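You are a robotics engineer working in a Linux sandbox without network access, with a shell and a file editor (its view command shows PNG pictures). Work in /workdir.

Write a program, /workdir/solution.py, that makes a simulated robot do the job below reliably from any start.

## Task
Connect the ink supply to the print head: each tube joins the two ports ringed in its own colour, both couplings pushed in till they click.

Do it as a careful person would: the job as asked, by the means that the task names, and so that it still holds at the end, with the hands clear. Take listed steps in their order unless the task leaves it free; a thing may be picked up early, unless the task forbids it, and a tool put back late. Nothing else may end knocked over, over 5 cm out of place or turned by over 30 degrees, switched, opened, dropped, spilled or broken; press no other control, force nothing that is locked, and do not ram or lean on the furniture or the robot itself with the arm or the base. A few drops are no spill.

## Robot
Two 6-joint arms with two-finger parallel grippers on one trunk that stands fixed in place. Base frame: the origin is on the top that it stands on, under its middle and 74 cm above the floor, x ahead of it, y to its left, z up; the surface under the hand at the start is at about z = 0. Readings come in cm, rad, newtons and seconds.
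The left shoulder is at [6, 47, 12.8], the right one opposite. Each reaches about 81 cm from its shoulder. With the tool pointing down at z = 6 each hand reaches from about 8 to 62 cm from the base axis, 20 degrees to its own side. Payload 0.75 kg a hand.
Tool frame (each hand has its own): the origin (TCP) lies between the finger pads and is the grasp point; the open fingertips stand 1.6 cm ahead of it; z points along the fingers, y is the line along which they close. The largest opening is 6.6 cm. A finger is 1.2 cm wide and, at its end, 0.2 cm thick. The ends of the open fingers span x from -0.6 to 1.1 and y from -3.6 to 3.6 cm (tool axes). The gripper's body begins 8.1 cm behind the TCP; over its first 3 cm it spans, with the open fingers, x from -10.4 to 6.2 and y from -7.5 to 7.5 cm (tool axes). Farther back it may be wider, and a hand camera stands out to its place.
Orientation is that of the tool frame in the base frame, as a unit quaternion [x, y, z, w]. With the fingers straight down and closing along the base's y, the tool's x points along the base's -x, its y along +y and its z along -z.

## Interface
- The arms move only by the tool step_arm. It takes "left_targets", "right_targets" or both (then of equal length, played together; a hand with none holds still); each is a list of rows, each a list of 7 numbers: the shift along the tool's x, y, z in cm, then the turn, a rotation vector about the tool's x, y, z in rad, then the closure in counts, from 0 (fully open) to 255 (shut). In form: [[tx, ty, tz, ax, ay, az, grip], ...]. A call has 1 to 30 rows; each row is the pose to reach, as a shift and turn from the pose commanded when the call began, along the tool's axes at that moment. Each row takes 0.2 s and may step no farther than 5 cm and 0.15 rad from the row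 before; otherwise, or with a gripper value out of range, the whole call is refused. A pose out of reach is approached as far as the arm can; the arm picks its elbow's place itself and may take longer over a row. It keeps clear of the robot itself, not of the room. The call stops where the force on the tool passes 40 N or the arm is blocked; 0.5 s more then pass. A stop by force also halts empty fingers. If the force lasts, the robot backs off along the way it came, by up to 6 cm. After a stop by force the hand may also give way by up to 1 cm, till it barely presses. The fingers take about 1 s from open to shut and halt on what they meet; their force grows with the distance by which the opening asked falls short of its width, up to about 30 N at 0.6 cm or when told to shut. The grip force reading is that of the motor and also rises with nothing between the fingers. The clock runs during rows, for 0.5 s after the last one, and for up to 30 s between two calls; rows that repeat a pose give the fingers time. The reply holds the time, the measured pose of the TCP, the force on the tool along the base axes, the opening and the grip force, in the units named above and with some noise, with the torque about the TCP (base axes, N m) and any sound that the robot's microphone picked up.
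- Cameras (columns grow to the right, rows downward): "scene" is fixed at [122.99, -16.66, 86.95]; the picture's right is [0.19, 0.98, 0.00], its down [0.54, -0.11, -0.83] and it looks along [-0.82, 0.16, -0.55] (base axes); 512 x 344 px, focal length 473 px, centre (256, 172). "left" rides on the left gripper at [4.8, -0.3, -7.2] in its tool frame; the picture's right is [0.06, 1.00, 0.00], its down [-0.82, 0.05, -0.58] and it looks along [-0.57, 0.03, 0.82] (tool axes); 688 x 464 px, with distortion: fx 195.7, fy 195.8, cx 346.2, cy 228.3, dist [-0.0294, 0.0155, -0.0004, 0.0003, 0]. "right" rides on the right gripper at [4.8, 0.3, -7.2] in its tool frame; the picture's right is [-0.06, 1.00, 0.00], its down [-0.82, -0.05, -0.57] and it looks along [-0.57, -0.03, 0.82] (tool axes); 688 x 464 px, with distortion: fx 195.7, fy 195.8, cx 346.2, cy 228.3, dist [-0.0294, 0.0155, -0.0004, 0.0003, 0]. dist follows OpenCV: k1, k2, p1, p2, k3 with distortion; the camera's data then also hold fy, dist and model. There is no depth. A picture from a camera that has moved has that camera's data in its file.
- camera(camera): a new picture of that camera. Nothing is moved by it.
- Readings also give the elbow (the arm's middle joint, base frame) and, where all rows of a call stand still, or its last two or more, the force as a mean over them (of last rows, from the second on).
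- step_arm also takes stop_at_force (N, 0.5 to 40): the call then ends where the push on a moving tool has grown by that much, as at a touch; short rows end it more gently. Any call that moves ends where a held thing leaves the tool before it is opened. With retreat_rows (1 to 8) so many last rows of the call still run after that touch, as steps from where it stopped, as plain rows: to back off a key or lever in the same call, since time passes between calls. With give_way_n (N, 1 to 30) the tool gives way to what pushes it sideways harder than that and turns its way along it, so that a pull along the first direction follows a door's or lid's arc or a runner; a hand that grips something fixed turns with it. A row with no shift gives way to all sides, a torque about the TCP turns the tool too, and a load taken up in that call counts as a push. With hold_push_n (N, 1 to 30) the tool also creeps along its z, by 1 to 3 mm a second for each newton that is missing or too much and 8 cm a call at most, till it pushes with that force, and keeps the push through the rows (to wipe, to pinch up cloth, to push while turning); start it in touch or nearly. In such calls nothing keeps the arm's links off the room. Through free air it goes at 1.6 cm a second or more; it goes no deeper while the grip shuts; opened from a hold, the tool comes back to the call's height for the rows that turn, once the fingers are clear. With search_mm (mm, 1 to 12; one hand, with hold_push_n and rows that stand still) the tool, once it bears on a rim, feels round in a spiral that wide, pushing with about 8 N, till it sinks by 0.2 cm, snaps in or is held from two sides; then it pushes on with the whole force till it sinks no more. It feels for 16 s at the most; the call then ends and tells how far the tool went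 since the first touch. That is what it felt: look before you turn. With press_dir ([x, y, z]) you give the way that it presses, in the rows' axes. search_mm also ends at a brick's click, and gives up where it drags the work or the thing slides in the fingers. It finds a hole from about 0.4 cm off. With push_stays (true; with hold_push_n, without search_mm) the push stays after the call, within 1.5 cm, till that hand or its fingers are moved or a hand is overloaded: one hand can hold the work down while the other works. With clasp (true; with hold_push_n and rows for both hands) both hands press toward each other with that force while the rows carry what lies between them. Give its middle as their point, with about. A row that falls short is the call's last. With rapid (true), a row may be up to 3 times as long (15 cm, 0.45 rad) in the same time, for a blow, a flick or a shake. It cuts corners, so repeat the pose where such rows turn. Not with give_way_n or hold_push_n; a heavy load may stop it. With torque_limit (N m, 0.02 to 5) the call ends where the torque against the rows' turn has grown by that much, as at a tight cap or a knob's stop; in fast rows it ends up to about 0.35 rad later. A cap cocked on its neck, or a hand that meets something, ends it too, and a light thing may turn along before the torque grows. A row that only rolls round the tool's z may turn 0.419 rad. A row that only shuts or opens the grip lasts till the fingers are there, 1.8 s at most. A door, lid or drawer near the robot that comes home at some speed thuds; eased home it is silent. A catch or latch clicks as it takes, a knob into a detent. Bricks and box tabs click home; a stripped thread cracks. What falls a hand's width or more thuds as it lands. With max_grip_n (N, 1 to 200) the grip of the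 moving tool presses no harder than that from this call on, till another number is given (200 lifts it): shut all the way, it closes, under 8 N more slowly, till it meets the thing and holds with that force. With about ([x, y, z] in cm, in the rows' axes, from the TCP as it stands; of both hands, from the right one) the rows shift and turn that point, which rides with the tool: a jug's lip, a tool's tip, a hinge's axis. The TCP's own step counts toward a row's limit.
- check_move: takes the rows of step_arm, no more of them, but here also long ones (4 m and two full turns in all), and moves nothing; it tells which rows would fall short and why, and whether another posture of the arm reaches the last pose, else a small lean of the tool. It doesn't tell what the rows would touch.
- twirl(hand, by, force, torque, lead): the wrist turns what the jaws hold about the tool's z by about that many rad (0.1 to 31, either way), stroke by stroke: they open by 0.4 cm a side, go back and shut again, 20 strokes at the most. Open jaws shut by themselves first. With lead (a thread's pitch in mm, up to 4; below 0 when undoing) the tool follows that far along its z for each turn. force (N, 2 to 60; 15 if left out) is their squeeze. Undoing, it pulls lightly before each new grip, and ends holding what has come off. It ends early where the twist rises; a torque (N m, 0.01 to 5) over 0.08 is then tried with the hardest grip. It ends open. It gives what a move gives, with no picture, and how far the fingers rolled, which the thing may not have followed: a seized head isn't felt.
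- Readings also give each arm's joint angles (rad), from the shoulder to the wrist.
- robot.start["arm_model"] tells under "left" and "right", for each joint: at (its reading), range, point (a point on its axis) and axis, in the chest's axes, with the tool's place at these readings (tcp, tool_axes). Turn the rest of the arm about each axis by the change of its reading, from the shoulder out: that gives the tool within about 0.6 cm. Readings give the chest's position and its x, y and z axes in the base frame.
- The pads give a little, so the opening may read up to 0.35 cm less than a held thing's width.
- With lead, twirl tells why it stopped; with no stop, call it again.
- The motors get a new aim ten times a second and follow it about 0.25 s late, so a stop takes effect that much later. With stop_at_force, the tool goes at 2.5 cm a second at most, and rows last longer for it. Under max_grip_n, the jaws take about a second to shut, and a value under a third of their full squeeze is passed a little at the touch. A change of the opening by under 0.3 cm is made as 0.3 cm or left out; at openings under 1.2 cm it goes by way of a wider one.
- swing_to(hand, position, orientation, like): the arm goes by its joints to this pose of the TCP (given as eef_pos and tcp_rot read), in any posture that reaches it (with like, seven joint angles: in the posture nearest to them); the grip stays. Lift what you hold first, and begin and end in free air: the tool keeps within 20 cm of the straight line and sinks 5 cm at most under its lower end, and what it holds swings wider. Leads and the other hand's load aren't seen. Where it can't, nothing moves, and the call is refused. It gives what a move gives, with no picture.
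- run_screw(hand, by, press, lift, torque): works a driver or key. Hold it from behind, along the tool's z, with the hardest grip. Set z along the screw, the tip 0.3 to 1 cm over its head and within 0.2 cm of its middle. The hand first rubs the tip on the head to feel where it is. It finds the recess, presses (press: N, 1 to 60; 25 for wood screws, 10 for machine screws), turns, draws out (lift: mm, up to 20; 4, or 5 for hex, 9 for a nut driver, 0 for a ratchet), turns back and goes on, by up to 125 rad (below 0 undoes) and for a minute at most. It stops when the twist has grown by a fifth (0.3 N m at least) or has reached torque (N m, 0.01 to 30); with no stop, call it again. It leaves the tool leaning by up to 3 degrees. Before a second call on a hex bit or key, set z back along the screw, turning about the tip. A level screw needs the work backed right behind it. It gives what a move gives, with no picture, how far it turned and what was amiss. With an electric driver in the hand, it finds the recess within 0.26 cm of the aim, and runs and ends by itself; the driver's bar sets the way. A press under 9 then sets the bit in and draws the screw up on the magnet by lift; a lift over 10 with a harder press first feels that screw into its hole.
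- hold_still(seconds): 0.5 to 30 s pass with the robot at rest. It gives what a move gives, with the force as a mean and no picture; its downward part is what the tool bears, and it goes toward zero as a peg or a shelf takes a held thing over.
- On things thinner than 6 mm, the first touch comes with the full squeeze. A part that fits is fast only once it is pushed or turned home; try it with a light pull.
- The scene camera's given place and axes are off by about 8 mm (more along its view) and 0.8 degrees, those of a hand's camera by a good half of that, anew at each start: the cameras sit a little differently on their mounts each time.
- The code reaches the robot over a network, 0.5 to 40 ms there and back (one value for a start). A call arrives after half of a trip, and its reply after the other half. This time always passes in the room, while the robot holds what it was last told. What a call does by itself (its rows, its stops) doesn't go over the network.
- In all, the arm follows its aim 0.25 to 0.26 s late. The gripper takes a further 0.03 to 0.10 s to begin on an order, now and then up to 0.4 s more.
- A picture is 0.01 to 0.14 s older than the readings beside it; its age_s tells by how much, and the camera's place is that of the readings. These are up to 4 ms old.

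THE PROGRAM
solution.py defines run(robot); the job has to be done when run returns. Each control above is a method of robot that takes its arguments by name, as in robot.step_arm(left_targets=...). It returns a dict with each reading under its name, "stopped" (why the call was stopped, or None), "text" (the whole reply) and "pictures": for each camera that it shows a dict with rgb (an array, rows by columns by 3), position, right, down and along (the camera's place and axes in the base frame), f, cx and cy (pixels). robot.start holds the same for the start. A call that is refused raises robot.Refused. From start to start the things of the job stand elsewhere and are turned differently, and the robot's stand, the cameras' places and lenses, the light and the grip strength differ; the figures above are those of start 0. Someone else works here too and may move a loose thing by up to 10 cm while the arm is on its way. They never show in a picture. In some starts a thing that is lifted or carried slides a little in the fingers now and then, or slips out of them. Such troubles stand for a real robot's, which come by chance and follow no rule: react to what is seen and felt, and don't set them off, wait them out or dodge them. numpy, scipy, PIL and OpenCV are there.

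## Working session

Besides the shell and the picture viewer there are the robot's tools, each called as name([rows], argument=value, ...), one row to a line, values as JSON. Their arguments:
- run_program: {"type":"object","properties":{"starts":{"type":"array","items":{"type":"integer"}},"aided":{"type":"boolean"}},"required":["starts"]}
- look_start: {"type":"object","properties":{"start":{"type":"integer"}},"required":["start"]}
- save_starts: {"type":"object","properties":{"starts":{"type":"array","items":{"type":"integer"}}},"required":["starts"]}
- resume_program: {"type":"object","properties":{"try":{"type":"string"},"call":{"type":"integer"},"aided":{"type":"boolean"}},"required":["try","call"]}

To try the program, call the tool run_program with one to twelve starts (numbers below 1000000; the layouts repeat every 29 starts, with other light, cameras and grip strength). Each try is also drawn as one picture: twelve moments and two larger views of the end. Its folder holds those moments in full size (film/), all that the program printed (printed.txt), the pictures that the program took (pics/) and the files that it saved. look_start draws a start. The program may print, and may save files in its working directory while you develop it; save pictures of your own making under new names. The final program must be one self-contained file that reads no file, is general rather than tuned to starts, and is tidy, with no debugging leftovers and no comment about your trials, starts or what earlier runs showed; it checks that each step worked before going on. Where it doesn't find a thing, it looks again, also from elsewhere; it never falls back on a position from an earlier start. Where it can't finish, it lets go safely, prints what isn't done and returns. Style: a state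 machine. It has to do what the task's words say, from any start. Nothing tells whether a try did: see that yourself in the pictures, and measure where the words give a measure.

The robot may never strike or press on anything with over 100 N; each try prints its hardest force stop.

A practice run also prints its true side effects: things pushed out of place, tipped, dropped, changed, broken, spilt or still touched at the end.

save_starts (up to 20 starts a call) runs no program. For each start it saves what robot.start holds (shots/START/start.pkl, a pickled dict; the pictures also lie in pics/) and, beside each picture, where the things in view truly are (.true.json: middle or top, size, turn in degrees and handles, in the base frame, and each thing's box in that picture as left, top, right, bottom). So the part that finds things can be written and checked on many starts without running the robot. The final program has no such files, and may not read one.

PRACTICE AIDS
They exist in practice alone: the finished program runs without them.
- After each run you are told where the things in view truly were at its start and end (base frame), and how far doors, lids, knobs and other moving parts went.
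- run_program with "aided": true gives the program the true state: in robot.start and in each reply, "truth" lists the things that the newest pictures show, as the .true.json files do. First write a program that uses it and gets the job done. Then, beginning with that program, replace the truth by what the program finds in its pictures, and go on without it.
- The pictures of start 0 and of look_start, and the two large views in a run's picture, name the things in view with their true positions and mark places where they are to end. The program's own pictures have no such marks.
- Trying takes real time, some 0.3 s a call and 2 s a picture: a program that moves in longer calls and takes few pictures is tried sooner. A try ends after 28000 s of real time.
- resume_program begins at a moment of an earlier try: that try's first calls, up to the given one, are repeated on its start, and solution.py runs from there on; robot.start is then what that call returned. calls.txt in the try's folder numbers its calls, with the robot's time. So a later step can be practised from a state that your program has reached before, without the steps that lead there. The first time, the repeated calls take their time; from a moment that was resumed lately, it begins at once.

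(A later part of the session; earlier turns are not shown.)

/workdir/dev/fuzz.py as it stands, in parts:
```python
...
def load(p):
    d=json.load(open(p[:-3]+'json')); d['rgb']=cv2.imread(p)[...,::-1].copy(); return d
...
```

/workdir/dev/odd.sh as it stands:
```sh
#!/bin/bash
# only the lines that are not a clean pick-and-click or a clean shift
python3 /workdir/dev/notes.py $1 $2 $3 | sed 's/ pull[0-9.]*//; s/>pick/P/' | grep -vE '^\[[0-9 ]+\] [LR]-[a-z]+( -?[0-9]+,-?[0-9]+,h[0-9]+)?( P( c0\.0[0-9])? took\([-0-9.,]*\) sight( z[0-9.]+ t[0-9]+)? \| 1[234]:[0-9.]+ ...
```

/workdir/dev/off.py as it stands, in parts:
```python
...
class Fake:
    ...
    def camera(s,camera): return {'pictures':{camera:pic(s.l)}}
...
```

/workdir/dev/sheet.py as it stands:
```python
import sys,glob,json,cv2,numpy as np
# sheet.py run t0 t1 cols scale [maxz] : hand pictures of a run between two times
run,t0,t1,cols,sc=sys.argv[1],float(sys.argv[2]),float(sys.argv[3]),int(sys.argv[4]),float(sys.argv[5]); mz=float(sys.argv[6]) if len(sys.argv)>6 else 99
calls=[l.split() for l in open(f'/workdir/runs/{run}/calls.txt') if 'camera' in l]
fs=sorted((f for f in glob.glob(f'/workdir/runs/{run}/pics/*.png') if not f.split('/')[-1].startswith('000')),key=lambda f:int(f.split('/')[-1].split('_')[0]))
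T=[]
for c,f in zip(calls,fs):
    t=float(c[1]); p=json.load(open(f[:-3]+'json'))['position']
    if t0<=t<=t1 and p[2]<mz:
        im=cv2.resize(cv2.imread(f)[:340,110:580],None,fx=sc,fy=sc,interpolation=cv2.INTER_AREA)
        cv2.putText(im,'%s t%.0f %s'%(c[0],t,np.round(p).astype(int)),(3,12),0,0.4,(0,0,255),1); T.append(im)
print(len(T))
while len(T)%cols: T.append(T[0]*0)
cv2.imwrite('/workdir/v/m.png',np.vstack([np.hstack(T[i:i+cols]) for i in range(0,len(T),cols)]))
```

View /workdir/runs/051_start7056/film.png

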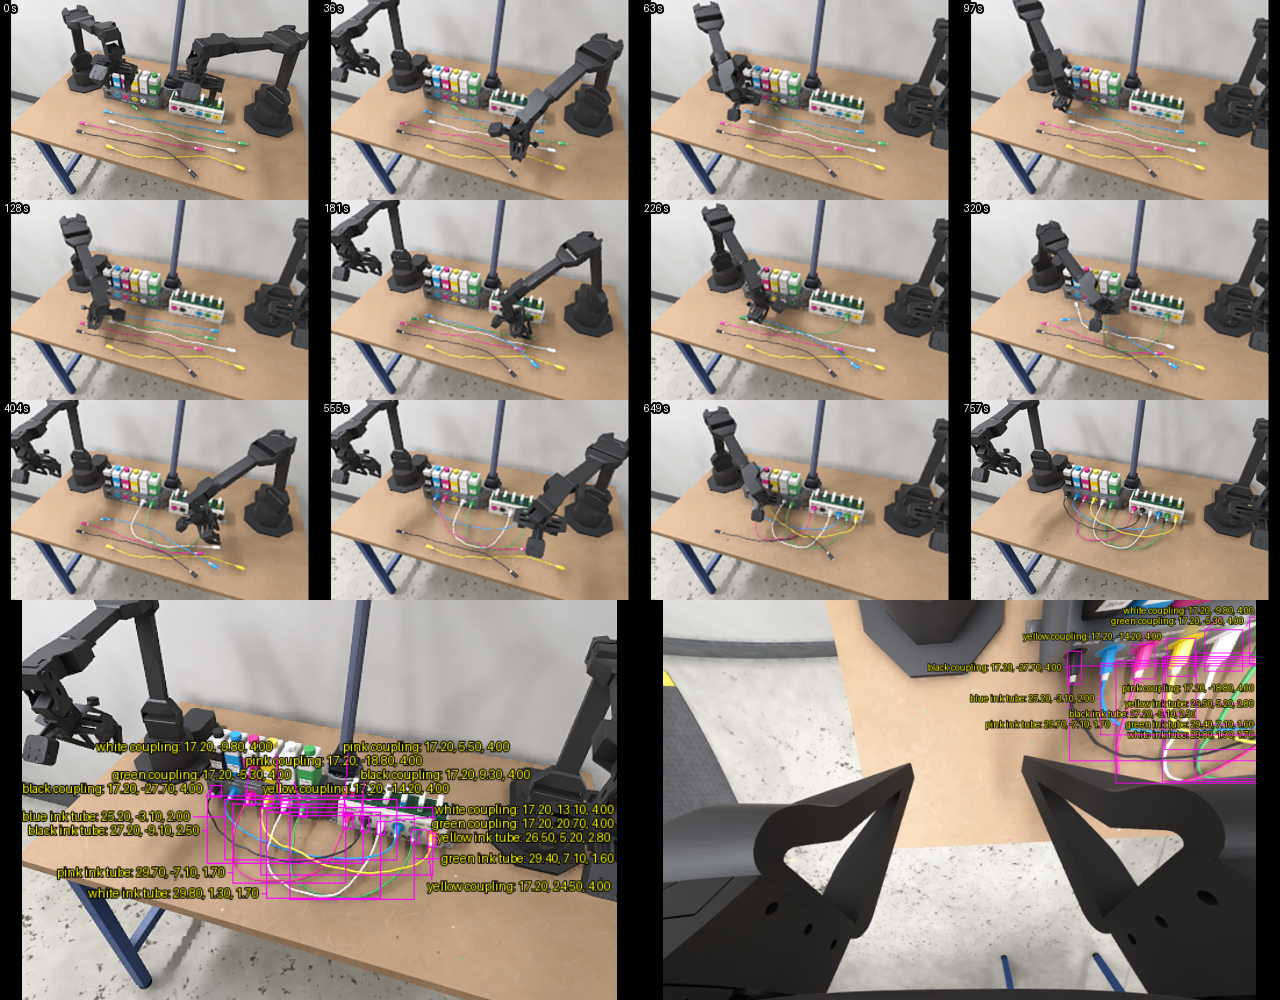

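```bash
cd /workdir; ./build.sh dev; cat src/f_room.py; sed -n 1,60p src/a_head.py
```

```text
1856 solution.py


# ---------------------------------------------------------------- keeping clear

def finger_ends(opening):
    return mirrored([[-0.6, opening / 2 + 0.1, 1.6], [0.85, opening / 2 + 0.1, 1.6]])


def hand_hull(opening):
    """Points on the outside of the fingers and of the gripper's body, in the tool frame."""
    fingers = [[side * (0.7 + 1.9 * t), opening / 2 + 0.25 + 2.5 * t, 1.6 - 6.3 * t]
               for side in (-1, 1) for t in np.linspace(0, 1, 5)]
    rail = [[x, y, z] for x in (-2.5, 2.5) for y in (0, 2.5, 5, 7.5) for z in (-8, -10.3)]
    mounts = [[6.2, 1.2, -8.1], [6.2, 1.2, -9.6], [-7, 2.5, -12], [-11.4, 0, -10.3],
              [-11.4, 2.5, -10.3], [-12.6, 2.5, -12.8], [-9, 2.5, -14.6]]
    wrist = [[x, 4, z] for x in (-4, 4) for z in (-16, -23)]
    return mirrored(fingers), mirrored(rail + mounts + wrist)


class Room:
    """The boxes, the arms' feet and the couplings that are home."""

    FOOT_RADIUS = 12.0
    BOX_HEIGHT, TALL_HEIGHT, SET_BACK = 7.6, 20.0, 0.8

    def __init__(self, arms):
        self.feet = [arm.chain.points[0, :2] for arm in arms]
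        self.rows = {}
        self.home = set()

    def hides(self, points, eye):
        hidden = np.zeros(points.shape[:-1], bool)
        for row in self.rows.values():
            hidden |= row.hides(points, eye)
        for foot in self.feet:
            hidden |= apart(points, foot) < self.FOOT_RADIUS + 0.5
        return hidden

    def under_tubes(self, poses, side, margin=0.0, coming=()):
        """Which poses lie in front of the ports where connected tubes, and the coming ones, hang."""
        row, sign = self.rows[side], SIDES[side]
        colours = [colour for s, colour in self.home if s == side] + list(coming)
        outermost = max((sign * row.port(colour)[1] for colour in colours), default=-np.inf)
        beyond = np.maximum(poses[..., 0] - row.middle[0] - 12.5, sign * poses[..., 1] - outermost - 3.5)
        return beyond < margin

    def gap(self, points, side, feet=True):
        """Distance of the nearest point from anything hard but the table."""
        gaps = []
        for owner, row in self.rows.items():
            out, along, _ = row.local(points).T
            doubt = 0.0 if owner == side else 1.2
            beyond = np.abs(along + 1.5 * SIDES[owner]) - row.half_length - 1.5
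            for depth, top in ((0, self.BOX_HEIGHT), (self.SET_BACK, self.TALL_HEIGHT)):
                clear = np.column_stack([out + depth, beyond, points[:, 2] - top])
                gaps.append(np.linalg.norm(clear.clip(0), axis=1) + clear.max(1).clip(max=0) - doubt)
            for colour in (colour for s, colour in self.home if s == owner):
                nearest = row.port(colour) + np.outer(out.clip(0, 4.0), row.out)
                gaps.append(np.linalg.norm(points - nearest, axis=1) - BODY_RADIUS - doubt)
        for foot in self.feet * feet:
            radius = np.where(points[:, 2] < 4, self.FOOT_RADIUS, 8.0)
            gaps.append(apart(points, foot) - radius)
        return float(np.min(gaps, initial=50))

    def clearance(self, arm, q, opening):
        place, tool, joints, _ = arm.chain.links(q + arm.offset)
        fingers, body = (place + points @ tool.T for points in hand_hull(opening))
        forearm = joints[2] + np.outer(np.linspace(0, 1, 6), joints[4] - joints[2])
        return min(self.gap(np.vstack([fingers, body]), arm.side),
                   self.gap(forearm, arm.side, feet=False) - 3.5, body[:, 2].min() - 0.5,
                   arm.sign * body[:, 1].min() + 32 if arm.sign > 0 else 32 - body[:, 1].max())


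class Grasp:
    """A way to come down on a thing whose middle lies at this pose (x, y, heading).

    A 'deep' grasp takes a coupling with the fingertips on the table, a 'shallow' one with
    the fingertips above any tube beside it; a 'tube' grasp takes a tube, whose coupling
    lies by lead ahead of it.
    """

    HOVER = 6.0
    OPENINGS = {'deep': 2.8, 'shallow': 2.3, 'tube': 1.7}

    def __init__(self, pose, kind='deep', lean=LEAN, roll=0.0, flipped=False, lead=0.0):
        self.pose, self.style = np.array(pose, float), (kind, lean, roll, flipped, lead)
        self.kind, self.lean, self.flipped, self.lead = kind, lean, flipped, lead
        self.opening = self.OPENINGS[kind]
        self.coupling = self.pose + lead * level(pose[2])
        heading = pose[2] + np.pi * flipped
        self.tool = hand_axes(heading, lean, roll)
        self.up = rotation(level(heading) * roll) @ UP
        place = np.r_[pose[:2], TUBE_RADIUS if kind == 'tube' else BODY_RADIUS] - self.tool @ [0.17, 0, 1.3]
        if kind == 'tube':
            # Of two slanted fingers the lower comes down close by the tube, or the upper passes over it.
            place += 1.3 * self.tool[2, 1] * self.tool[:, 1]
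        spare = (place + finger_ends(self.opening) @ self.tool.T)[:, 2].min()
        self.place = place - self.up * (min(spare, 0) if kind == 'shallow' else spare) / self.up[2]

    def above(self, height):
        return self.place + height * self.up, self.tool

    def moved(self, pose):
        return Grasp(pose, *self.style)

    def clearance(self, arm, room):
        """The least gap on the way down; negative where it is out of reach."""
        gaps = []
        for height, opening in ((0, self.opening), (3, self.opening), (self.HOVER, OPEN)):
            q = arm.posture(*self.above(height))
            gaps.append(-1.0 if q is None else room.clearance(arm, q, opening))
            if gaps[-1] < 0:
                break
        return min(gaps)
"""Connect the ink supply to the print head: six tubes, twelve push-fit couplings.

Each arm serves the row of ports on its own side.  It first calibrates itself on the
coloured rings, then finds, picks up, aims and pushes home one coupling at a time.
Lengths are in cm, angles in rad, forces in N, all in the base frame.
"""
import collections
import itertools

import cv2
import numpy as np
from scipy import ndimage

SIDES = {'left': 1, 'right': -1}
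COLOURS = ('blue', 'pink', 'yellow', 'green', 'white', 'black')
UP = np.array([0.0, 0.0, 1.0])

# Sizes of the parts.  Places along a coupling count from the middle of its body.
PORT_HEIGHT = 4.0
RING_RADIUS = 1.445
BODY_RADIUS = 0.7
BODY_HALF = 1.25
STEM_END = 2.2
TUBE_RADIUS = 0.2
TUBE_LENGTH = 48.5
LATCHED_DEPTH = 0.92
LATCH_PLAY = 0.42

# The hand leans by this much toward the stem, so its camera looks straight down on it.
LEAN = np.radians(35)
OPEN = 6.6


# ---------------------------------------------------------------- geometry

def rotation(vector):
    return cv2.Rodrigues(np.asarray(vector, float))[0]


def rotation_vector(matrix):
    skew = np.array([matrix[2, 1] - matrix[1, 2], matrix[0, 2] - matrix[2, 0],
                     matrix[1, 0] - matrix[0, 1]]) / 2
    sine = np.linalg.norm(skew)
    return skew * np.arctan2(sine, (np.trace(matrix) - 1) / 2) / max(sine, 1e-12)


def quaternion_matrix(quaternion):
    vector = np.array(quaternion[:3], float)
    sine = max(np.linalg.norm(vector), 1e-12)
    return rotation(vector / sine * 2 * np.arctan2(sine, quaternion[3]))


def squared_up(matrix):
    u, _, vt = np.linalg.svd(matrix)
    return u @ vt


def level(heading):
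    return np.array([np.cos(heading), np.sin(heading), 0.0])
```

run_program(starts=[7056,7028], aided=true)

```text
start 7056: the program ran to its end; ended at 765 s after 591 calls; force stops 0; side effects: none; picture: runs/052_start7056/film.png
truly, at the start (base frame, cm): yellow ink tube middle [38.7, 10.9, 0.3]; yellow coupling middle [42.1, -14.7, 0.7], turned 174.0 degrees; yellow coupling middle [35.7, 36.4, 0.7], turned -9.0 degrees; black ink tube middle [38.1, -4.7, 0.4]; black coupling middle [38.8, -30.8, 0.7], turned -178.0 degrees; black coupling middle [43.6, 20.1, 0.7], turned 93.0 degrees; green ink tube middle [24.4, 11.1, 0.4]; green coupling middle [18.0, -13.8, 0.7], turned 153.0 degrees; green coupling middle [24.1, 37.1, 0.7], turned 6.0 degrees; pink ink tube middle [33.4, -5.8, 0.3]; pink coupling middle [34.4, -32.1, 0.7], turned 2.0 degrees; pink coupling middle [32.2, 20.5, 0.7], turned -177.0 degrees; white ink tube middle [29.3, 6.4, 0.3]; white coupling middle [29.8, -19.8, 0.7], turned -166.0 degrees; white coupling middle [28.9, 32.7, 0.7], turned 1.0 degrees; blue ink tube middle [22.6, 1.3, 0.3]
truly, at the end (base frame, cm): yellow ink tube middle [26.6, 5.0, 2.9]; yellow coupling middle [17.2, -14.2, 4.0], turned 91.0 degrees; yellow coupling middle [17.2, 24.5, 4.0], turned 89.0 degrees; black ink tube middle [27.0, -8.9, 2.7]; black coupling middle [17.2, -27.8, 4.0], turned 90.0 degrees; black coupling middle [17.2, 9.3, 4.0], turned 90.0 degrees; green ink tube middle [29.4, 7.0, 1.6]; green coupling middle [17.2, -5.3, 4.0], turned 93.0 degrees; green coupling middle [17.2, 20.7, 4.0], turned 50.0 degrees; pink ink tube middle [29.7, -6.8, 1.7]; pink coupling middle [17.2, -18.8, 4.0], turned -93.0 degrees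; pink coupling middle [17.2, 5.5, 4.0], turned -89.0 degrees; white ink tube middle [29.8, 2.4, 1.7]; white coupling middle [17.2, -9.8, 4.0], turned 115.0 degrees; white coupling middle [17.2, 13.1, 4.0], turned 90.0 degrees; blue ink tube middle [25.4, -3.3, 1.7]
calls 591 sim 764.6 real 1330 cpu 23

start 7028: the program ran to its end; ended at 683 s after 514 calls; force stops 0; side effects: none; picture: runs/052_start7028/film.png
truly, at the start (base frame, cm): yellow ink tube middle [41.0, 13.3, 0.3]; yellow coupling middle [43.4, -12.9, 0.7], turned -174.0 degrees; yellow coupling middle [38.6, 39.5, 0.7], turned 6.0 degrees; black ink tube middle [31.2, -9.9, 0.4]; black coupling middle [30.6, -35.2, 0.7], turned 169.0 degrees; black coupling middle [20.6, 12.4, 0.7], turned 53.0 degrees; green ink tube middle [32.3, 8.6, 0.4]; green coupling middle [38.8, -16.2, 0.7], turned -159.0 degrees; green coupling middle [30.1, 34.6, 0.7], turned 10.0 degrees; pink ink tube middle [36.4, -1.5, 0.3]; pink coupling middle [36.2, -27.8, 0.7], turned -178.0 degrees; pink coupling middle [37.9, 24.6, 0.7], turned -3.0 degrees; white ink tube middle [27.0, 4.2, 0.5]; white coupling middle [17.3, -19.9, 0.7], turned 138.0 degrees; white coupling middle [34.8, 29.2, 0.7], turned -9.0 degrees; blue ink tube middle [22.4, -5.1, 0.3]
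truly, at the end (base frame, cm): yellow ink tube middle [26.8, 5.3, 2.8]; yellow coupling middle [17.2, -14.2, 4.0], turned 88.0 degrees; yellow coupling middle [17.2, 24.5, 4.0], turned 90.0 degrees; black ink tube middle [27.1, -9.3, 1.9]; black coupling middle [17.2, -27.7, 4.0], turned 99.0 degrees; black coupling middle [17.2, 9.3, 4.0], turned 89.0 degrees; green ink tube middle [28.2, 5.8, 2.2]; green coupling middle [17.2, -5.3, 4.0], turned -91.0 degrees; green coupling middle [17.2, 20.7, 4.0], turned -90.0 degrees; pink ink tube middle [29.8, -6.9, 1.9]; pink coupling middle [17.2, -18.8, 4.0], turned 84.0 degrees; pink coupling middle [17.2, 5.5, 4.0], turned 92.0 degrees; white ink tube middle [29.7, 1.4, 1.7]; white coupling middle [17.2, -9.8, 4.0], turned 94.0 degrees; white coupling middle [17.2, 13.1, 4.0], turned 90.0 degrees; blue ink tube middle [25.4, -3.2, 1.7]
calls 514 sim 683.4 real 1126 cpu 21
```

```bash
cd /workdir; cp final_050.py solution.py; cat > dev/seq.py <<'E'
import sys,glob,json,numpy as np
run=sys.argv[1]
calls=[l.split() for l in open(f'/workdir/runs/{run}/calls.txt') if l[0].isdigit()]
fs=sorted((f for f in glob.glob(f'/workdir/runs/{run}/pics/*.json') if not f.split('/')[-1].startswith('000') and 'true' not in f),key=lambda f:int(f.split('/')[-1].split('_')[0]))
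it=iter(fs); t0=0; line=[]
for c in calls:
    t=float(c[1])
    if c[3]=='camera':
        f=next(it); p=json.load(open(f))['position']
        if len(line)>1 or len(sys.argv)>2: print(' '.join(line),'| %s t%.0f %s %s'%(c[0],t,f.split('_')[-1][0],np.round(p).astype(int)))
        line=[]
    else: line.append('%.1f'%(t-t0))
    t0=t
E
head -3 runs/051_start7056/calls.txt; python3 dev/seq.py 051_start7056; dev/odd.sh 052_start7056
```

```text
1 2.6 s step_arm
2 4.5 s step_arm
3 4.5 s camera
2.6 1.9 | 3 t4 l [33 16 26]
4.0 1.1 2.1 1.2 1.5 1.1 2.3 1.1 4.2 2.3 | 34 t47 r [ 33 -15  26]
4.0 1.1 1.8 1.1 1.3 1.1 1.6 1.2 4.1 | 64 t86 r [ 35 -23  28]
1.5 1.1 1.3 0.8 1.5 1.5 1.1 1.0 1.1 4.5 | 83 t111 r [ 35 -24  28]
1.5 1.1 1.4 0.7 1.5 2.5 1.2 1.7 1.2 4.5 | 102 t137 r [ 35 -24  28]
2.4 1.9 | 107 t143 l [34 23 27]
1.6 1.1 1.7 0.8 1.5 2.7 1.1 0.9 1.2 5.3 | 126 t170 l [34 23 28]
1.4 2.1 1.1 0.7 | 139 t185 l [24 22 10]
1.5 3.9 1.1 | 143 t192 l [20 20 13]
1.1 1.1 1.1 1.2 1.1 1.1 1.2 1.1 0.9 0.9 1.3 2.2 1.9 | 157 t208 r [ 35 -23  28]
1.5 1.4 1.1 1.3 0.7 1.2 1.1 4.1 | 174 t231 r [ 35 -24  28]
1.4 1.9 1.1 1.3 0.8 1.3 2.3 1.1 1.0 1.1 3.9 | 206 t279 r [ 34 -24  28]
1.5 1.2 1.5 0.7 1.3 1.9 1.1 1.8 1.1 3.7 | 223 t303 r [ 35 -23  28]
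1.4 2.0 1.1 0.7 | 232 t314 r [ 27 -22  10]
1.6 3.3 1.2 | 236 t320 r [22 -5 14]
1.1 1.1 1.2 1.1 1.1 1.1 1.1 1.2 0.9 0.9 1.5 2.2 | 249 t335 r [ 35 -24  28]
1.4 1.1 1.4 0.7 1.3 2.0 1.1 1.7 1.2 3.1 | 270 t366 r [ 35 -23  28]
1.5 2.1 1.1 0.7 | 279 t376 r [ 25 -26  10]
1.5 3.3 1.1 | 283 t382 r [ 21 -10  14]
1.2 1.1 1.1 1.1 1.2 1.1 1.1 0.9 1.0 1.3 2.7 2.0 | 296 t398 l [33 23 27]
1.4 2.1 1.1 0.7 | 305 t409 l [28 25 10]
1.4 3.8 1.1 | 309 t415 l [20 12 13]
1.2 1.1 1.1 1.2 1.1 1.1 1.1 1.1 1.0 0.9 1.3 1.7 | 322 t429 l [34 23 27]
1.4 2.2 1.1 0.8 | 331 t441 l [36 26 10]
1.4 4.4 1.1 | 335 t448 l [20 16 13]
1.1 1.1 1.2 1.1 1.1 1.2 1.1 1.1 0.9 0.9 1.4 2.3 1.9 | 349 t464 r [ 35 -23  28]
1.4 2.2 1.1 0.7 | 358 t476 r [ 27 -26  10]
1.4 3.8 1.1 | 362 t482 r [ 21 -23  14]
1.1 1.1 1.2 1.1 1.1 2.4 1.1 1.1 1.1 1.1 0.9 1.0 1.3 1.9 | 377 t499 r [ 35 -24  28]
1.2 2.3 1.1 0.8 | 386 t511 r [ 34 -31  10]
1.4 4.1 1.2 | 390 t518 r [ 21 -19  14]
1.1 1.2 1.1 1.1 1.1 1.1 1.2 0.9 0.9 1.3 2.4 1.9 | 403 t533 l [33 23 28]
1.5 1.1 1.5 0.7 1.4 1.3 1.1 0.9 1.2 3.5 | 420 t555 l [34 23 27]
1.4 1.9 1.1 0.7 | 429 t566 l [30 21 10]
1.7 3.5 1.1 | 433 t572 l [20  5 13]
1.2 1.1 1.2 1.1 1.1 1.1 1.2 1.1 0.9 0.9 1.3 2.2 | 446 t586 l [34 23 28]
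1.4 2.1 1.1 0.7 | 455 t598 l [34 35 10]
1.5 4.4 1.1 | 459 t605 l [20 24 13]
1.2 1.2 1.1 1.1 1.2 1.1 1.1 0.9 0.9 1.4 2.1 1.9 | 472 t620 r [ 35 -23  28]
1.4 2.0 1.1 0.7 | 481 t632 r [ 43 -15  10]
1.9 4.4 1.1 | 485 t639 r [ 21 -14  14]
1.2 1.1 1.1 1.1 1.1 2.4 1.1 1.1 1.1 1.2 1.1 0.9 1.0 1.3 1.7 | 501 t657 r [ 35 -23  28]
1.4 2.0 1.2 0.7 | 510 t669 r [ 39 -31  10]
1.5 3.9 1.1 | 514 t676 r [ 21 -28  14]
1.1 1.1 1.1 1.2 2.3 1.1 1.2 1.1 1.1 1.1 1.0 0.9 1.3 1.9 2.0 | 530 t695 l [33 23 27]
1.5 2.0 1.2 0.7 | 539 t707 l [32 16 10]
1.4 4.6 1.1 | 543 t714 l [20  8 13]
1.2 1.1 1.1 1.2 1.1 1.1 1.1 1.1 1.2 1.5 1.9 1.0 1.1 | 557 t730 l [20  8 13]
1.2 1.1 1.2 1.1 1.1 2.4 1.1 1.1 1.1 1.2 0.9 0.9 1.3 1.3 | 572 t747 l [24 18 20]
2.6 2.1 | 577 t753 r [ 25 -20  21]
===== 052_start7056
[66 88] R-blue 25,-25,h273 >shift {graze False} to 28,-27,h-80/0.1 {down 0.06} took(0.03,1.25)
[85 112] R-green 19,-14,h241 >shift [30 -24]  {graze False} to 31,-29,h-81/1.0 {down 0.04} took(0.02,1.25)
[109 144] L-blue 20,25,h95 >shift [0 24]  {graze False} to 31,31,h66/2.1 {down 0.14} took(0.03,1.25)
[128 171] L-green 24,23,h93 P {graze False} >grip took(0.18,1.25) >shift {graze False} to 25,25,h89/0.4 {down 0.00} took(-0.05,1.25)
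[151 199] L-green 25,25,h89 P {graze False} >grip took(-0.03,1.25) {dip 0.00 0.00} sight z4.0 t89 | 12:0.89* OK
[178 236] R-green 30,-26,h270 P {graze False} >grip took(-0.19,1.25) {dip 0.00 0.00} sight z3.5 t89 | 12:0.96* OK
[203 267] R-blue 27,-21,h262 P {graze False} >grip took(-0.11,1.23) {dip 0.00 2.40} sight | 6:0.02 o0.21 12:0.97* OK
[231 304] L-blue 30,22,h93 P c0.18 >shift c0.20 {graze False} to 38,20,h64/1.0 {down 0.04} took(-0.01,1.25)
[248 325] L-blue 38,19,h70 P {graze False} >grip took(-0.01,1.25) {dip 0.00 2.40} sight | 14:0.78* OK
[276 365] R-white 31,-20,h252 P {graze False} >grip took(-0.15,1.25) {dip 0.00 4.80} sight z3.9 t89 | 12:0.95* OK
[303 400] L-white 28,33,h108 P {graze False} >grip took(-0.03,1.25) {dip 0.00 0.00} sight z4.0 t90 | 12:0.87* OK
[328 430] L-pink 33,20,h103 P c0.27 >shift c0.20 {graze False} to 36,25,h92/0.2 {down 0.02} took(0.06,1.25)
[345 450] L-pink 36,25,h93 P {graze False} >grip took(-0.13,1.25) {dip 0.00 0.00} sight z3.8 t89 | 12:0.94* OK
[372 487] R-pink 34,-33,h263 P {graze False} >grip took(-0.14,1.25) {dip 0.00 2.40} sight z4.0 t90 | 12:1.06* OK
[397 518] R-yellow 43,-15,h264 P {graze False} >grip took(0.42,1.25) >shift {graze False} to 37,-27,h-106/0.5 {down 0.27} {down -0.11} took(-0.17,1.25)
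[422 548] R-yellow 37,-27,h256 P {graze False} >grip took(-0.15,1.25) {dip 0.00 4.80} sight z4.0 t90 | 6:0.10 o0.18 12:0.91* OK
[451 588] L-yellow 36,26,h98 P {graze False} >grip took(0.20,1.25) >shift
[465 604] L-yellow 37,26,h98 P {graze False} >grip took(-0.03,1.25) {dip 0.00 0.00} sight z4.1 t89 | 12:0.92* OK
[491 638] L-black 38,21,h40 P {graze False} >grip took(-0.22,1.25) {dip 0.00 4.80} sight z4.0 t82 | 6:0.05 o0.22 6:0.22 8:0.22 10:0.22 12:0.27 14:0.30 13:0.34 13:0.39 >back_out sight z4.0 t80 {dip back 6.00} | 6:-0.15 o-0.02 14:0.84* OK
[537 699] R-black 41,-30,h268 P {graze False} >grip took(-0.17,1.25) {dip 0.00 4.80} sight z4.0 t89 | 6:-0.06 o0.12 6:0.12 8:0.14 10:0.16 12:0.30 14:0.34 13:0.46 13:0.53 >back_out sight z4.0 t77 {dip back 8.00} | 6:-0.29 o-0.14 12:0.67* OK >check_ports {{}} >check_ports {{}} >check_ports >finish
```

```bash
cd /workdir; python3 dev/seq.py 051_start7056 1 | sed -n 2,75p; echo; python3 dev/seq.py 052_start7056 1 | sed -n 2,42p; python3 dev/sheet.py 051_start7056 110 370 6 0.55 27.2
```

```text
1.5 | 5 t6 l [33  7 22]
2.2 | 7 t8 l [28 17 19]
1.8 | 9 t10 l [25 22 17]
2.4 | 11 t12 l [28 18 15]
2.8 | 13 t15 l [24  6 16]
2.7 | 15 t18 l [29  8 16]
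2.7 | 17 t21 l [22 20 15]
2.1 | 19 t23 l [34 20 27]
1.5 | 21 t24 l [33 23 27]
1.7 | 23 t26 l [38 23 26]
4.0 1.1 2.1 1.2 1.5 1.1 2.3 1.1 4.2 2.3 | 34 t47 r [ 33 -15  26]
1.4 | 36 t48 r [34 -9 23]
2.2 | 38 t50 r [ 29 -19  19]
1.9 | 40 t52 r [ 26 -24  18]
2.4 | 42 t55 r [ 29 -21  16]
2.8 | 44 t58 r [24 -8 17]
2.6 | 46 t60 r [ 30 -11  16]
2.7 | 48 t63 r [ 23 -22  16]
2.3 | 50 t65 r [ 35 -23  28]
1.5 | 52 t67 r [ 35 -24  28]
1.9 | 54 t69 r [ 39 -23  26]
4.0 1.1 1.8 1.1 1.3 1.1 1.6 1.2 4.1 | 64 t86 r [ 35 -23  28]
1.7 | 66 t88 r [ 39 -24  26]
1.8 | 68 t89 r [ 34 -23  28]
1.6 | 70 t91 r [ 38 -24  26]
4.3 | 72 t95 r [ 25 -30  15]
1.5 1.1 1.3 0.8 1.5 1.5 1.1 1.0 1.1 4.5 | 83 t111 r [ 35 -24  28]
1.9 | 85 t113 r [ 39 -23  26]
1.8 | 87 t114 r [ 34 -23  28]
1.6 | 89 t116 r [ 38 -23  26]
3.7 | 91 t120 r [ 24 -17  16]
1.5 1.1 1.4 0.7 1.5 2.5 1.2 1.7 1.2 4.5 | 102 t137 r [ 35 -24  28]
1.6 | 104 t139 r [ 38 -24  26]
2.4 1.9 | 107 t143 l [34 23 27]
1.8 | 109 t145 l [38 23 26]
1.8 | 111 t147 l [33 23 27]
1.6 | 113 t148 l [38 23 26]
4.1 | 115 t152 l [23 30 15]
1.6 1.1 1.7 0.8 1.5 2.7 1.1 0.9 1.2 5.3 | 126 t170 l [34 23 28]
1.9 | 128 t172 l [38 23 26]
1.7 | 130 t174 l [33 23 27]
1.7 | 132 t176 l [38 23 26]
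4.2 | 134 t180 l [24 22 16]
1.4 2.1 1.1 0.7 | 139 t185 l [24 22 10]
1.5 3.9 1.1 | 143 t192 l [20 20 13]
1.1 1.1 1.1 1.2 1.1 1.1 1.2 1.1 0.9 0.9 1.3 2.2 1.9 | 157 t208 r [ 35 -23  28]
1.9 | 159 t210 r [ 39 -23  26]
4.3 | 161 t214 r [ 29 -25  16]
2.4 | 163 t217 r [ 29 -30  15]
1.8 | 165 t218 r [ 28 -20  15]
1.5 1.4 1.1 1.3 0.7 1.2 1.1 4.1 | 174 t231 r [ 35 -24  28]
2.0 | 176 t233 r [ 39 -23  26]
4.3 | 178 t237 r [ 29 -25  16]
2.5 | 180 t240 r [ 29 -30  15]
1.6 | 182 t241 r [ 29 -24  15]
4.7 | 184 t246 r [ 35 -23  28]
1.9 | 186 t248 r [ 39 -24  26]
4.3 | 188 t252 r [ 29 -25  16]
4.0 | 190 t256 r [ 35 -10  28]
1.6 | 192 t258 r [ 39 -11  26]
4.3 | 194 t262 r [ 29 -13  15]
1.4 1.9 1.1 1.3 0.8 1.3 2.3 1.1 1.0 1.1 3.9 | 206 t279 r [ 34 -24  28]
1.7 | 208 t281 r [ 38 -24  26]
4.2 | 210 t285 r [ 29 -14  16]
2.4 | 212 t288 r [ 29 -20  15]
1.5 1.2 1.5 0.7 1.3 1.9 1.1 1.8 1.1 3.7 | 223 t303 r [ 35 -23  28]
1.8 | 225 t305 r [ 39 -24  26]
3.6 | 227 t309 r [ 24 -20  16]
1.4 2.0 1.1 0.7 | 232 t314 r [ 27 -22  10]
1.6 3.3 1.2 | 236 t320 r [22 -5 14]
1.1 1.1 1.2 1.1 1.1 1.1 1.1 1.2 0.9 0.9 1.5 2.2 | 249 t335 r [ 35 -24  28]
1.8 | 251 t336 r [ 38 -23  26]
4.8 | 253 t341 r [ 29 -23  16]
4.6 | 255 t346 r [ 35 -24  28]

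1.4 | 5 t6 l [32  7 22]
2.2 | 7 t8 l [28 17 19]
1.8 | 9 t10 l [25 22 17]
2.6 | 11 t12 l [28 18 15]
2.8 | 13 t15 l [24  6 16]
2.7 | 15 t18 l [29  8 16]
2.7 | 17 t21 l [22 20 16]
2.1 | 19 t23 l [34 20 27]
1.4 | 21 t24 l [33 23 27]
1.8 | 23 t26 l [38 23 26]
4.0 1.1 2.1 1.1 1.3 1.1 2.2 1.2 4.1 2.3 | 34 t47 r [ 33 -15  26]
1.4 | 36 t48 r [33 -9 23]
2.1 | 38 t50 r [ 29 -19  19]
1.8 | 40 t52 r [ 26 -24  18]
2.4 | 42 t54 r [ 29 -21  16]
2.8 | 44 t57 r [25 -8 17]
2.7 | 46 t60 r [ 30 -11  16]
2.6 | 48 t63 r [ 23 -22  16]
2.2 | 50 t65 r [ 35 -23  28]
1.5 | 52 t66 r [ 35 -24  28]
1.9 | 54 t68 r [ 39 -24  26]
4.0 1.1 1.7 1.1 1.4 1.1 1.8 1.1 4.1 | 64 t86 r [ 35 -24  28]
1.8 | 66 t88 r [ 39 -24  26]
1.8 | 68 t89 r [ 35 -24  28]
1.7 | 70 t91 r [ 38 -23  26]
4.2 | 72 t95 r [ 25 -30  15]
1.5 1.1 1.4 0.7 1.5 1.5 1.2 0.9 1.1 4.6 | 83 t111 r [ 35 -24  27]
1.8 | 85 t112 r [ 39 -24  26]
1.8 | 87 t114 r [ 35 -23  28]
1.8 | 89 t116 r [ 39 -23  26]
3.7 | 91 t120 r [ 24 -17  16]
1.5 1.1 1.4 0.7 1.5 2.6 1.1 0.9 1.1 4.6 | 102 t136 r [ 35 -24  28]
1.6 | 104 t138 r [ 39 -23  26]
2.3 1.9 | 107 t142 l [33 23 27]
1.9 | 109 t144 l [38 23 26]
2.0 | 111 t146 l [33 23 27]
1.7 | 113 t148 l [38 23 26]
4.2 | 115 t152 l [25 30 14]
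1.6 1.1 1.7 0.8 1.3 2.1 1.1 1.0 1.1 4.9 | 126 t169 l [34 23 27]
1.8 | 128 t171 l [38 23 26]
1.7 | 130 t172 l [34 23 27]
37
```

View /workdir/v/m.png

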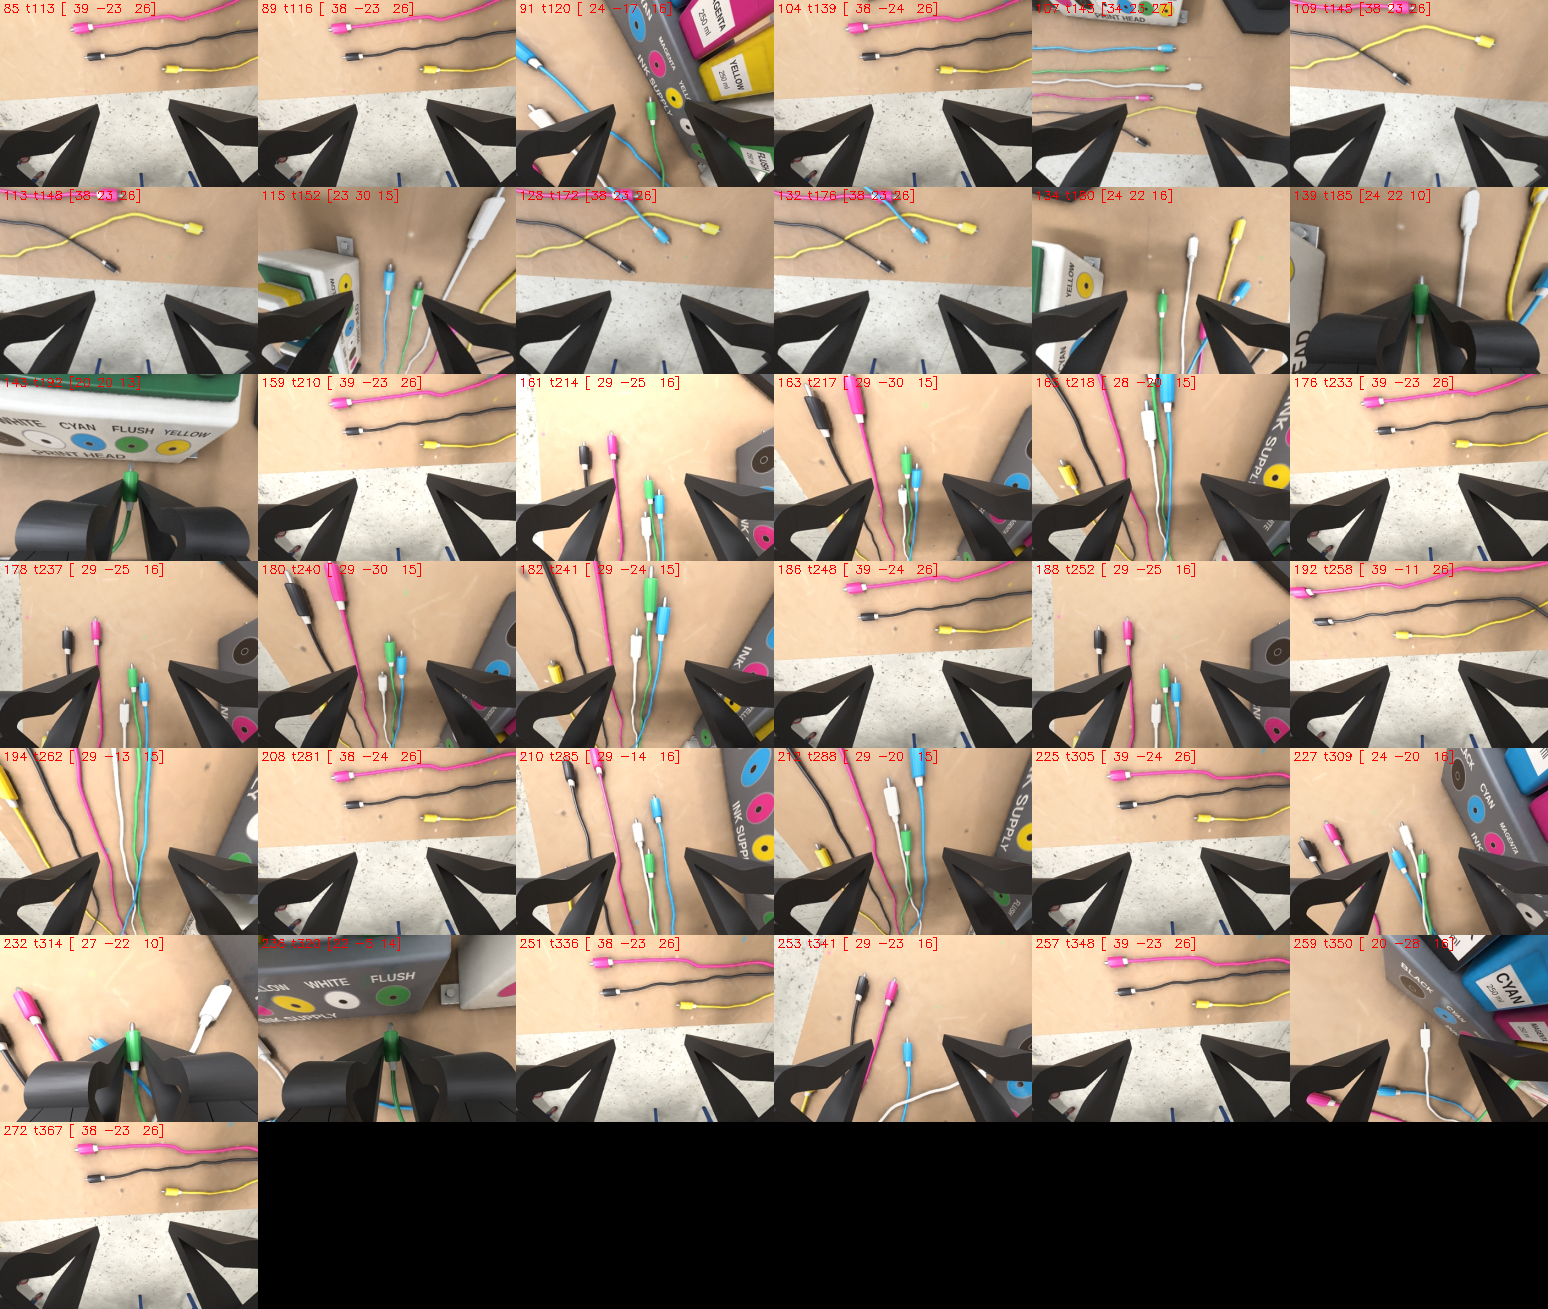

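```bash
cd /workdir; cat > dev/probe.py <<'E'
def run(robot):
    print(robot.start['stopped'])
    print(robot.start['text'])
    robot.camera(camera='right')
E
cp dev/probe.py solution.py
```

```text
(no output)
```

resume_program(try="051_start7056", call=166, aided=true)

```text
start 7056: the program ran to its end; ended at 220 s after 1 calls; force stops 0; side effects: il blue tube is still touched; picture: runs/053_start7056/film.png
truly, at the start (base frame, cm): yellow ink tube middle [38.7, 10.9, 0.3]; yellow coupling middle [42.1, -14.7, 0.7], turned 174.0 degrees; yellow coupling middle [35.7, 36.4, 0.7], turned -9.0 degrees; black ink tube middle [38.1, -4.7, 0.4]; black coupling middle [38.8, -30.8, 0.7], turned -178.0 degrees; black coupling middle [43.6, 20.1, 0.7], turned 93.0 degrees; green ink tube middle [24.4, 11.1, 0.4]; green coupling middle [18.0, -13.8, 0.7], turned 153.0 degrees; green coupling middle [24.1, 37.1, 0.7], turned 6.0 degrees; pink ink tube middle [33.4, -5.8, 0.3]; pink coupling middle [34.4, -32.1, 0.7], turned 2.0 degrees; pink coupling middle [32.2, 20.5, 0.7], turned -177.0 degrees; white ink tube middle [29.3, 6.4, 0.3]; white coupling middle [29.8, -19.8, 0.7], turned -166.0 degrees; white coupling middle [28.9, 32.7, 0.7], turned 1.0 degrees; blue ink tube middle [22.6, 1.3, 0.3]
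truly, at the end (base frame, cm): yellow ink tube middle [38.7, 10.9, 0.3]; yellow coupling middle [42.1, -14.7, 0.7], turned 174.0 degrees; yellow coupling middle [35.7, 36.4, 0.7], turned -9.0 degrees; black ink tube middle [38.1, -4.7, 0.4]; black coupling middle [38.8, -30.8, 0.7], turned -178.0 degrees; black coupling middle [43.6, 20.1, 0.7], turned 93.0 degrees; green ink tube middle [27.2, 0.7, 1.0]; green coupling middle [29.2, -25.2, 0.7], turned -177.0 degrees; green coupling middle [17.2, 20.7, 4.0], turned -97.0 degrees; pink ink tube middle [33.4, -5.8, 0.3]; pink coupling middle [34.5, -32.1, 0.7], turned -177.0 degrees; pink coupling middle [32.2, 20.5, 0.7], turned 1.0 degrees; white ink tube middle [29.3, 6.4, 0.3]; white coupling middle [29.9, -19.8, 0.7], turned -178.0 degrees; white coupling middle [28.9, 32.7, 0.7], turned 1.0 degrees; blue ink tube middle [29.9, 2.9, 0.6]
None
time: 219.9
left_eef_pos: [30.9, 44.31, 21.98]
left_tcp_rot: [-0.027, 0.988, 0.011, -0.154]
left_contact_force: [-1.8, -0.6, -1.9]
left_wrist_torque: [-0.06, -0.16, 0.0]
left_opening: 6.6
left_grip_force: 0.1
left_joint angles: [0.096, -0.155, 0.0, 1.805, 0.016, 1.803, 0.15]
left_elbow: [7.2, 46.91, 43.39]
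right_eef_pos: [28.25, -15.26, 2.22]
right_tcp_rot: [-0.701, 0.713, 0.014, -0.008]
right_contact_force: [1.3, 1.3, 4.9]
right_wrist_torque: [-0.31, 0.1, 0.09]
right_opening: 1.65
right_grip_force: 0.0
right_joint angles: [0.944, 0.302, 0.0, 1.89, 0.037, 0.962, -0.63]
right_elbow: [14.6, -35.2, 39.71]
right joints allow a turn about the tool's z of: [3.665, -2.443]
chest position: [0.0, 0.0, 12.79]
chest axes: [[1.0, 0.0, 0.0], [0.0, 1.0, 0.0], [0.0, 0.0, 1.0]]
```

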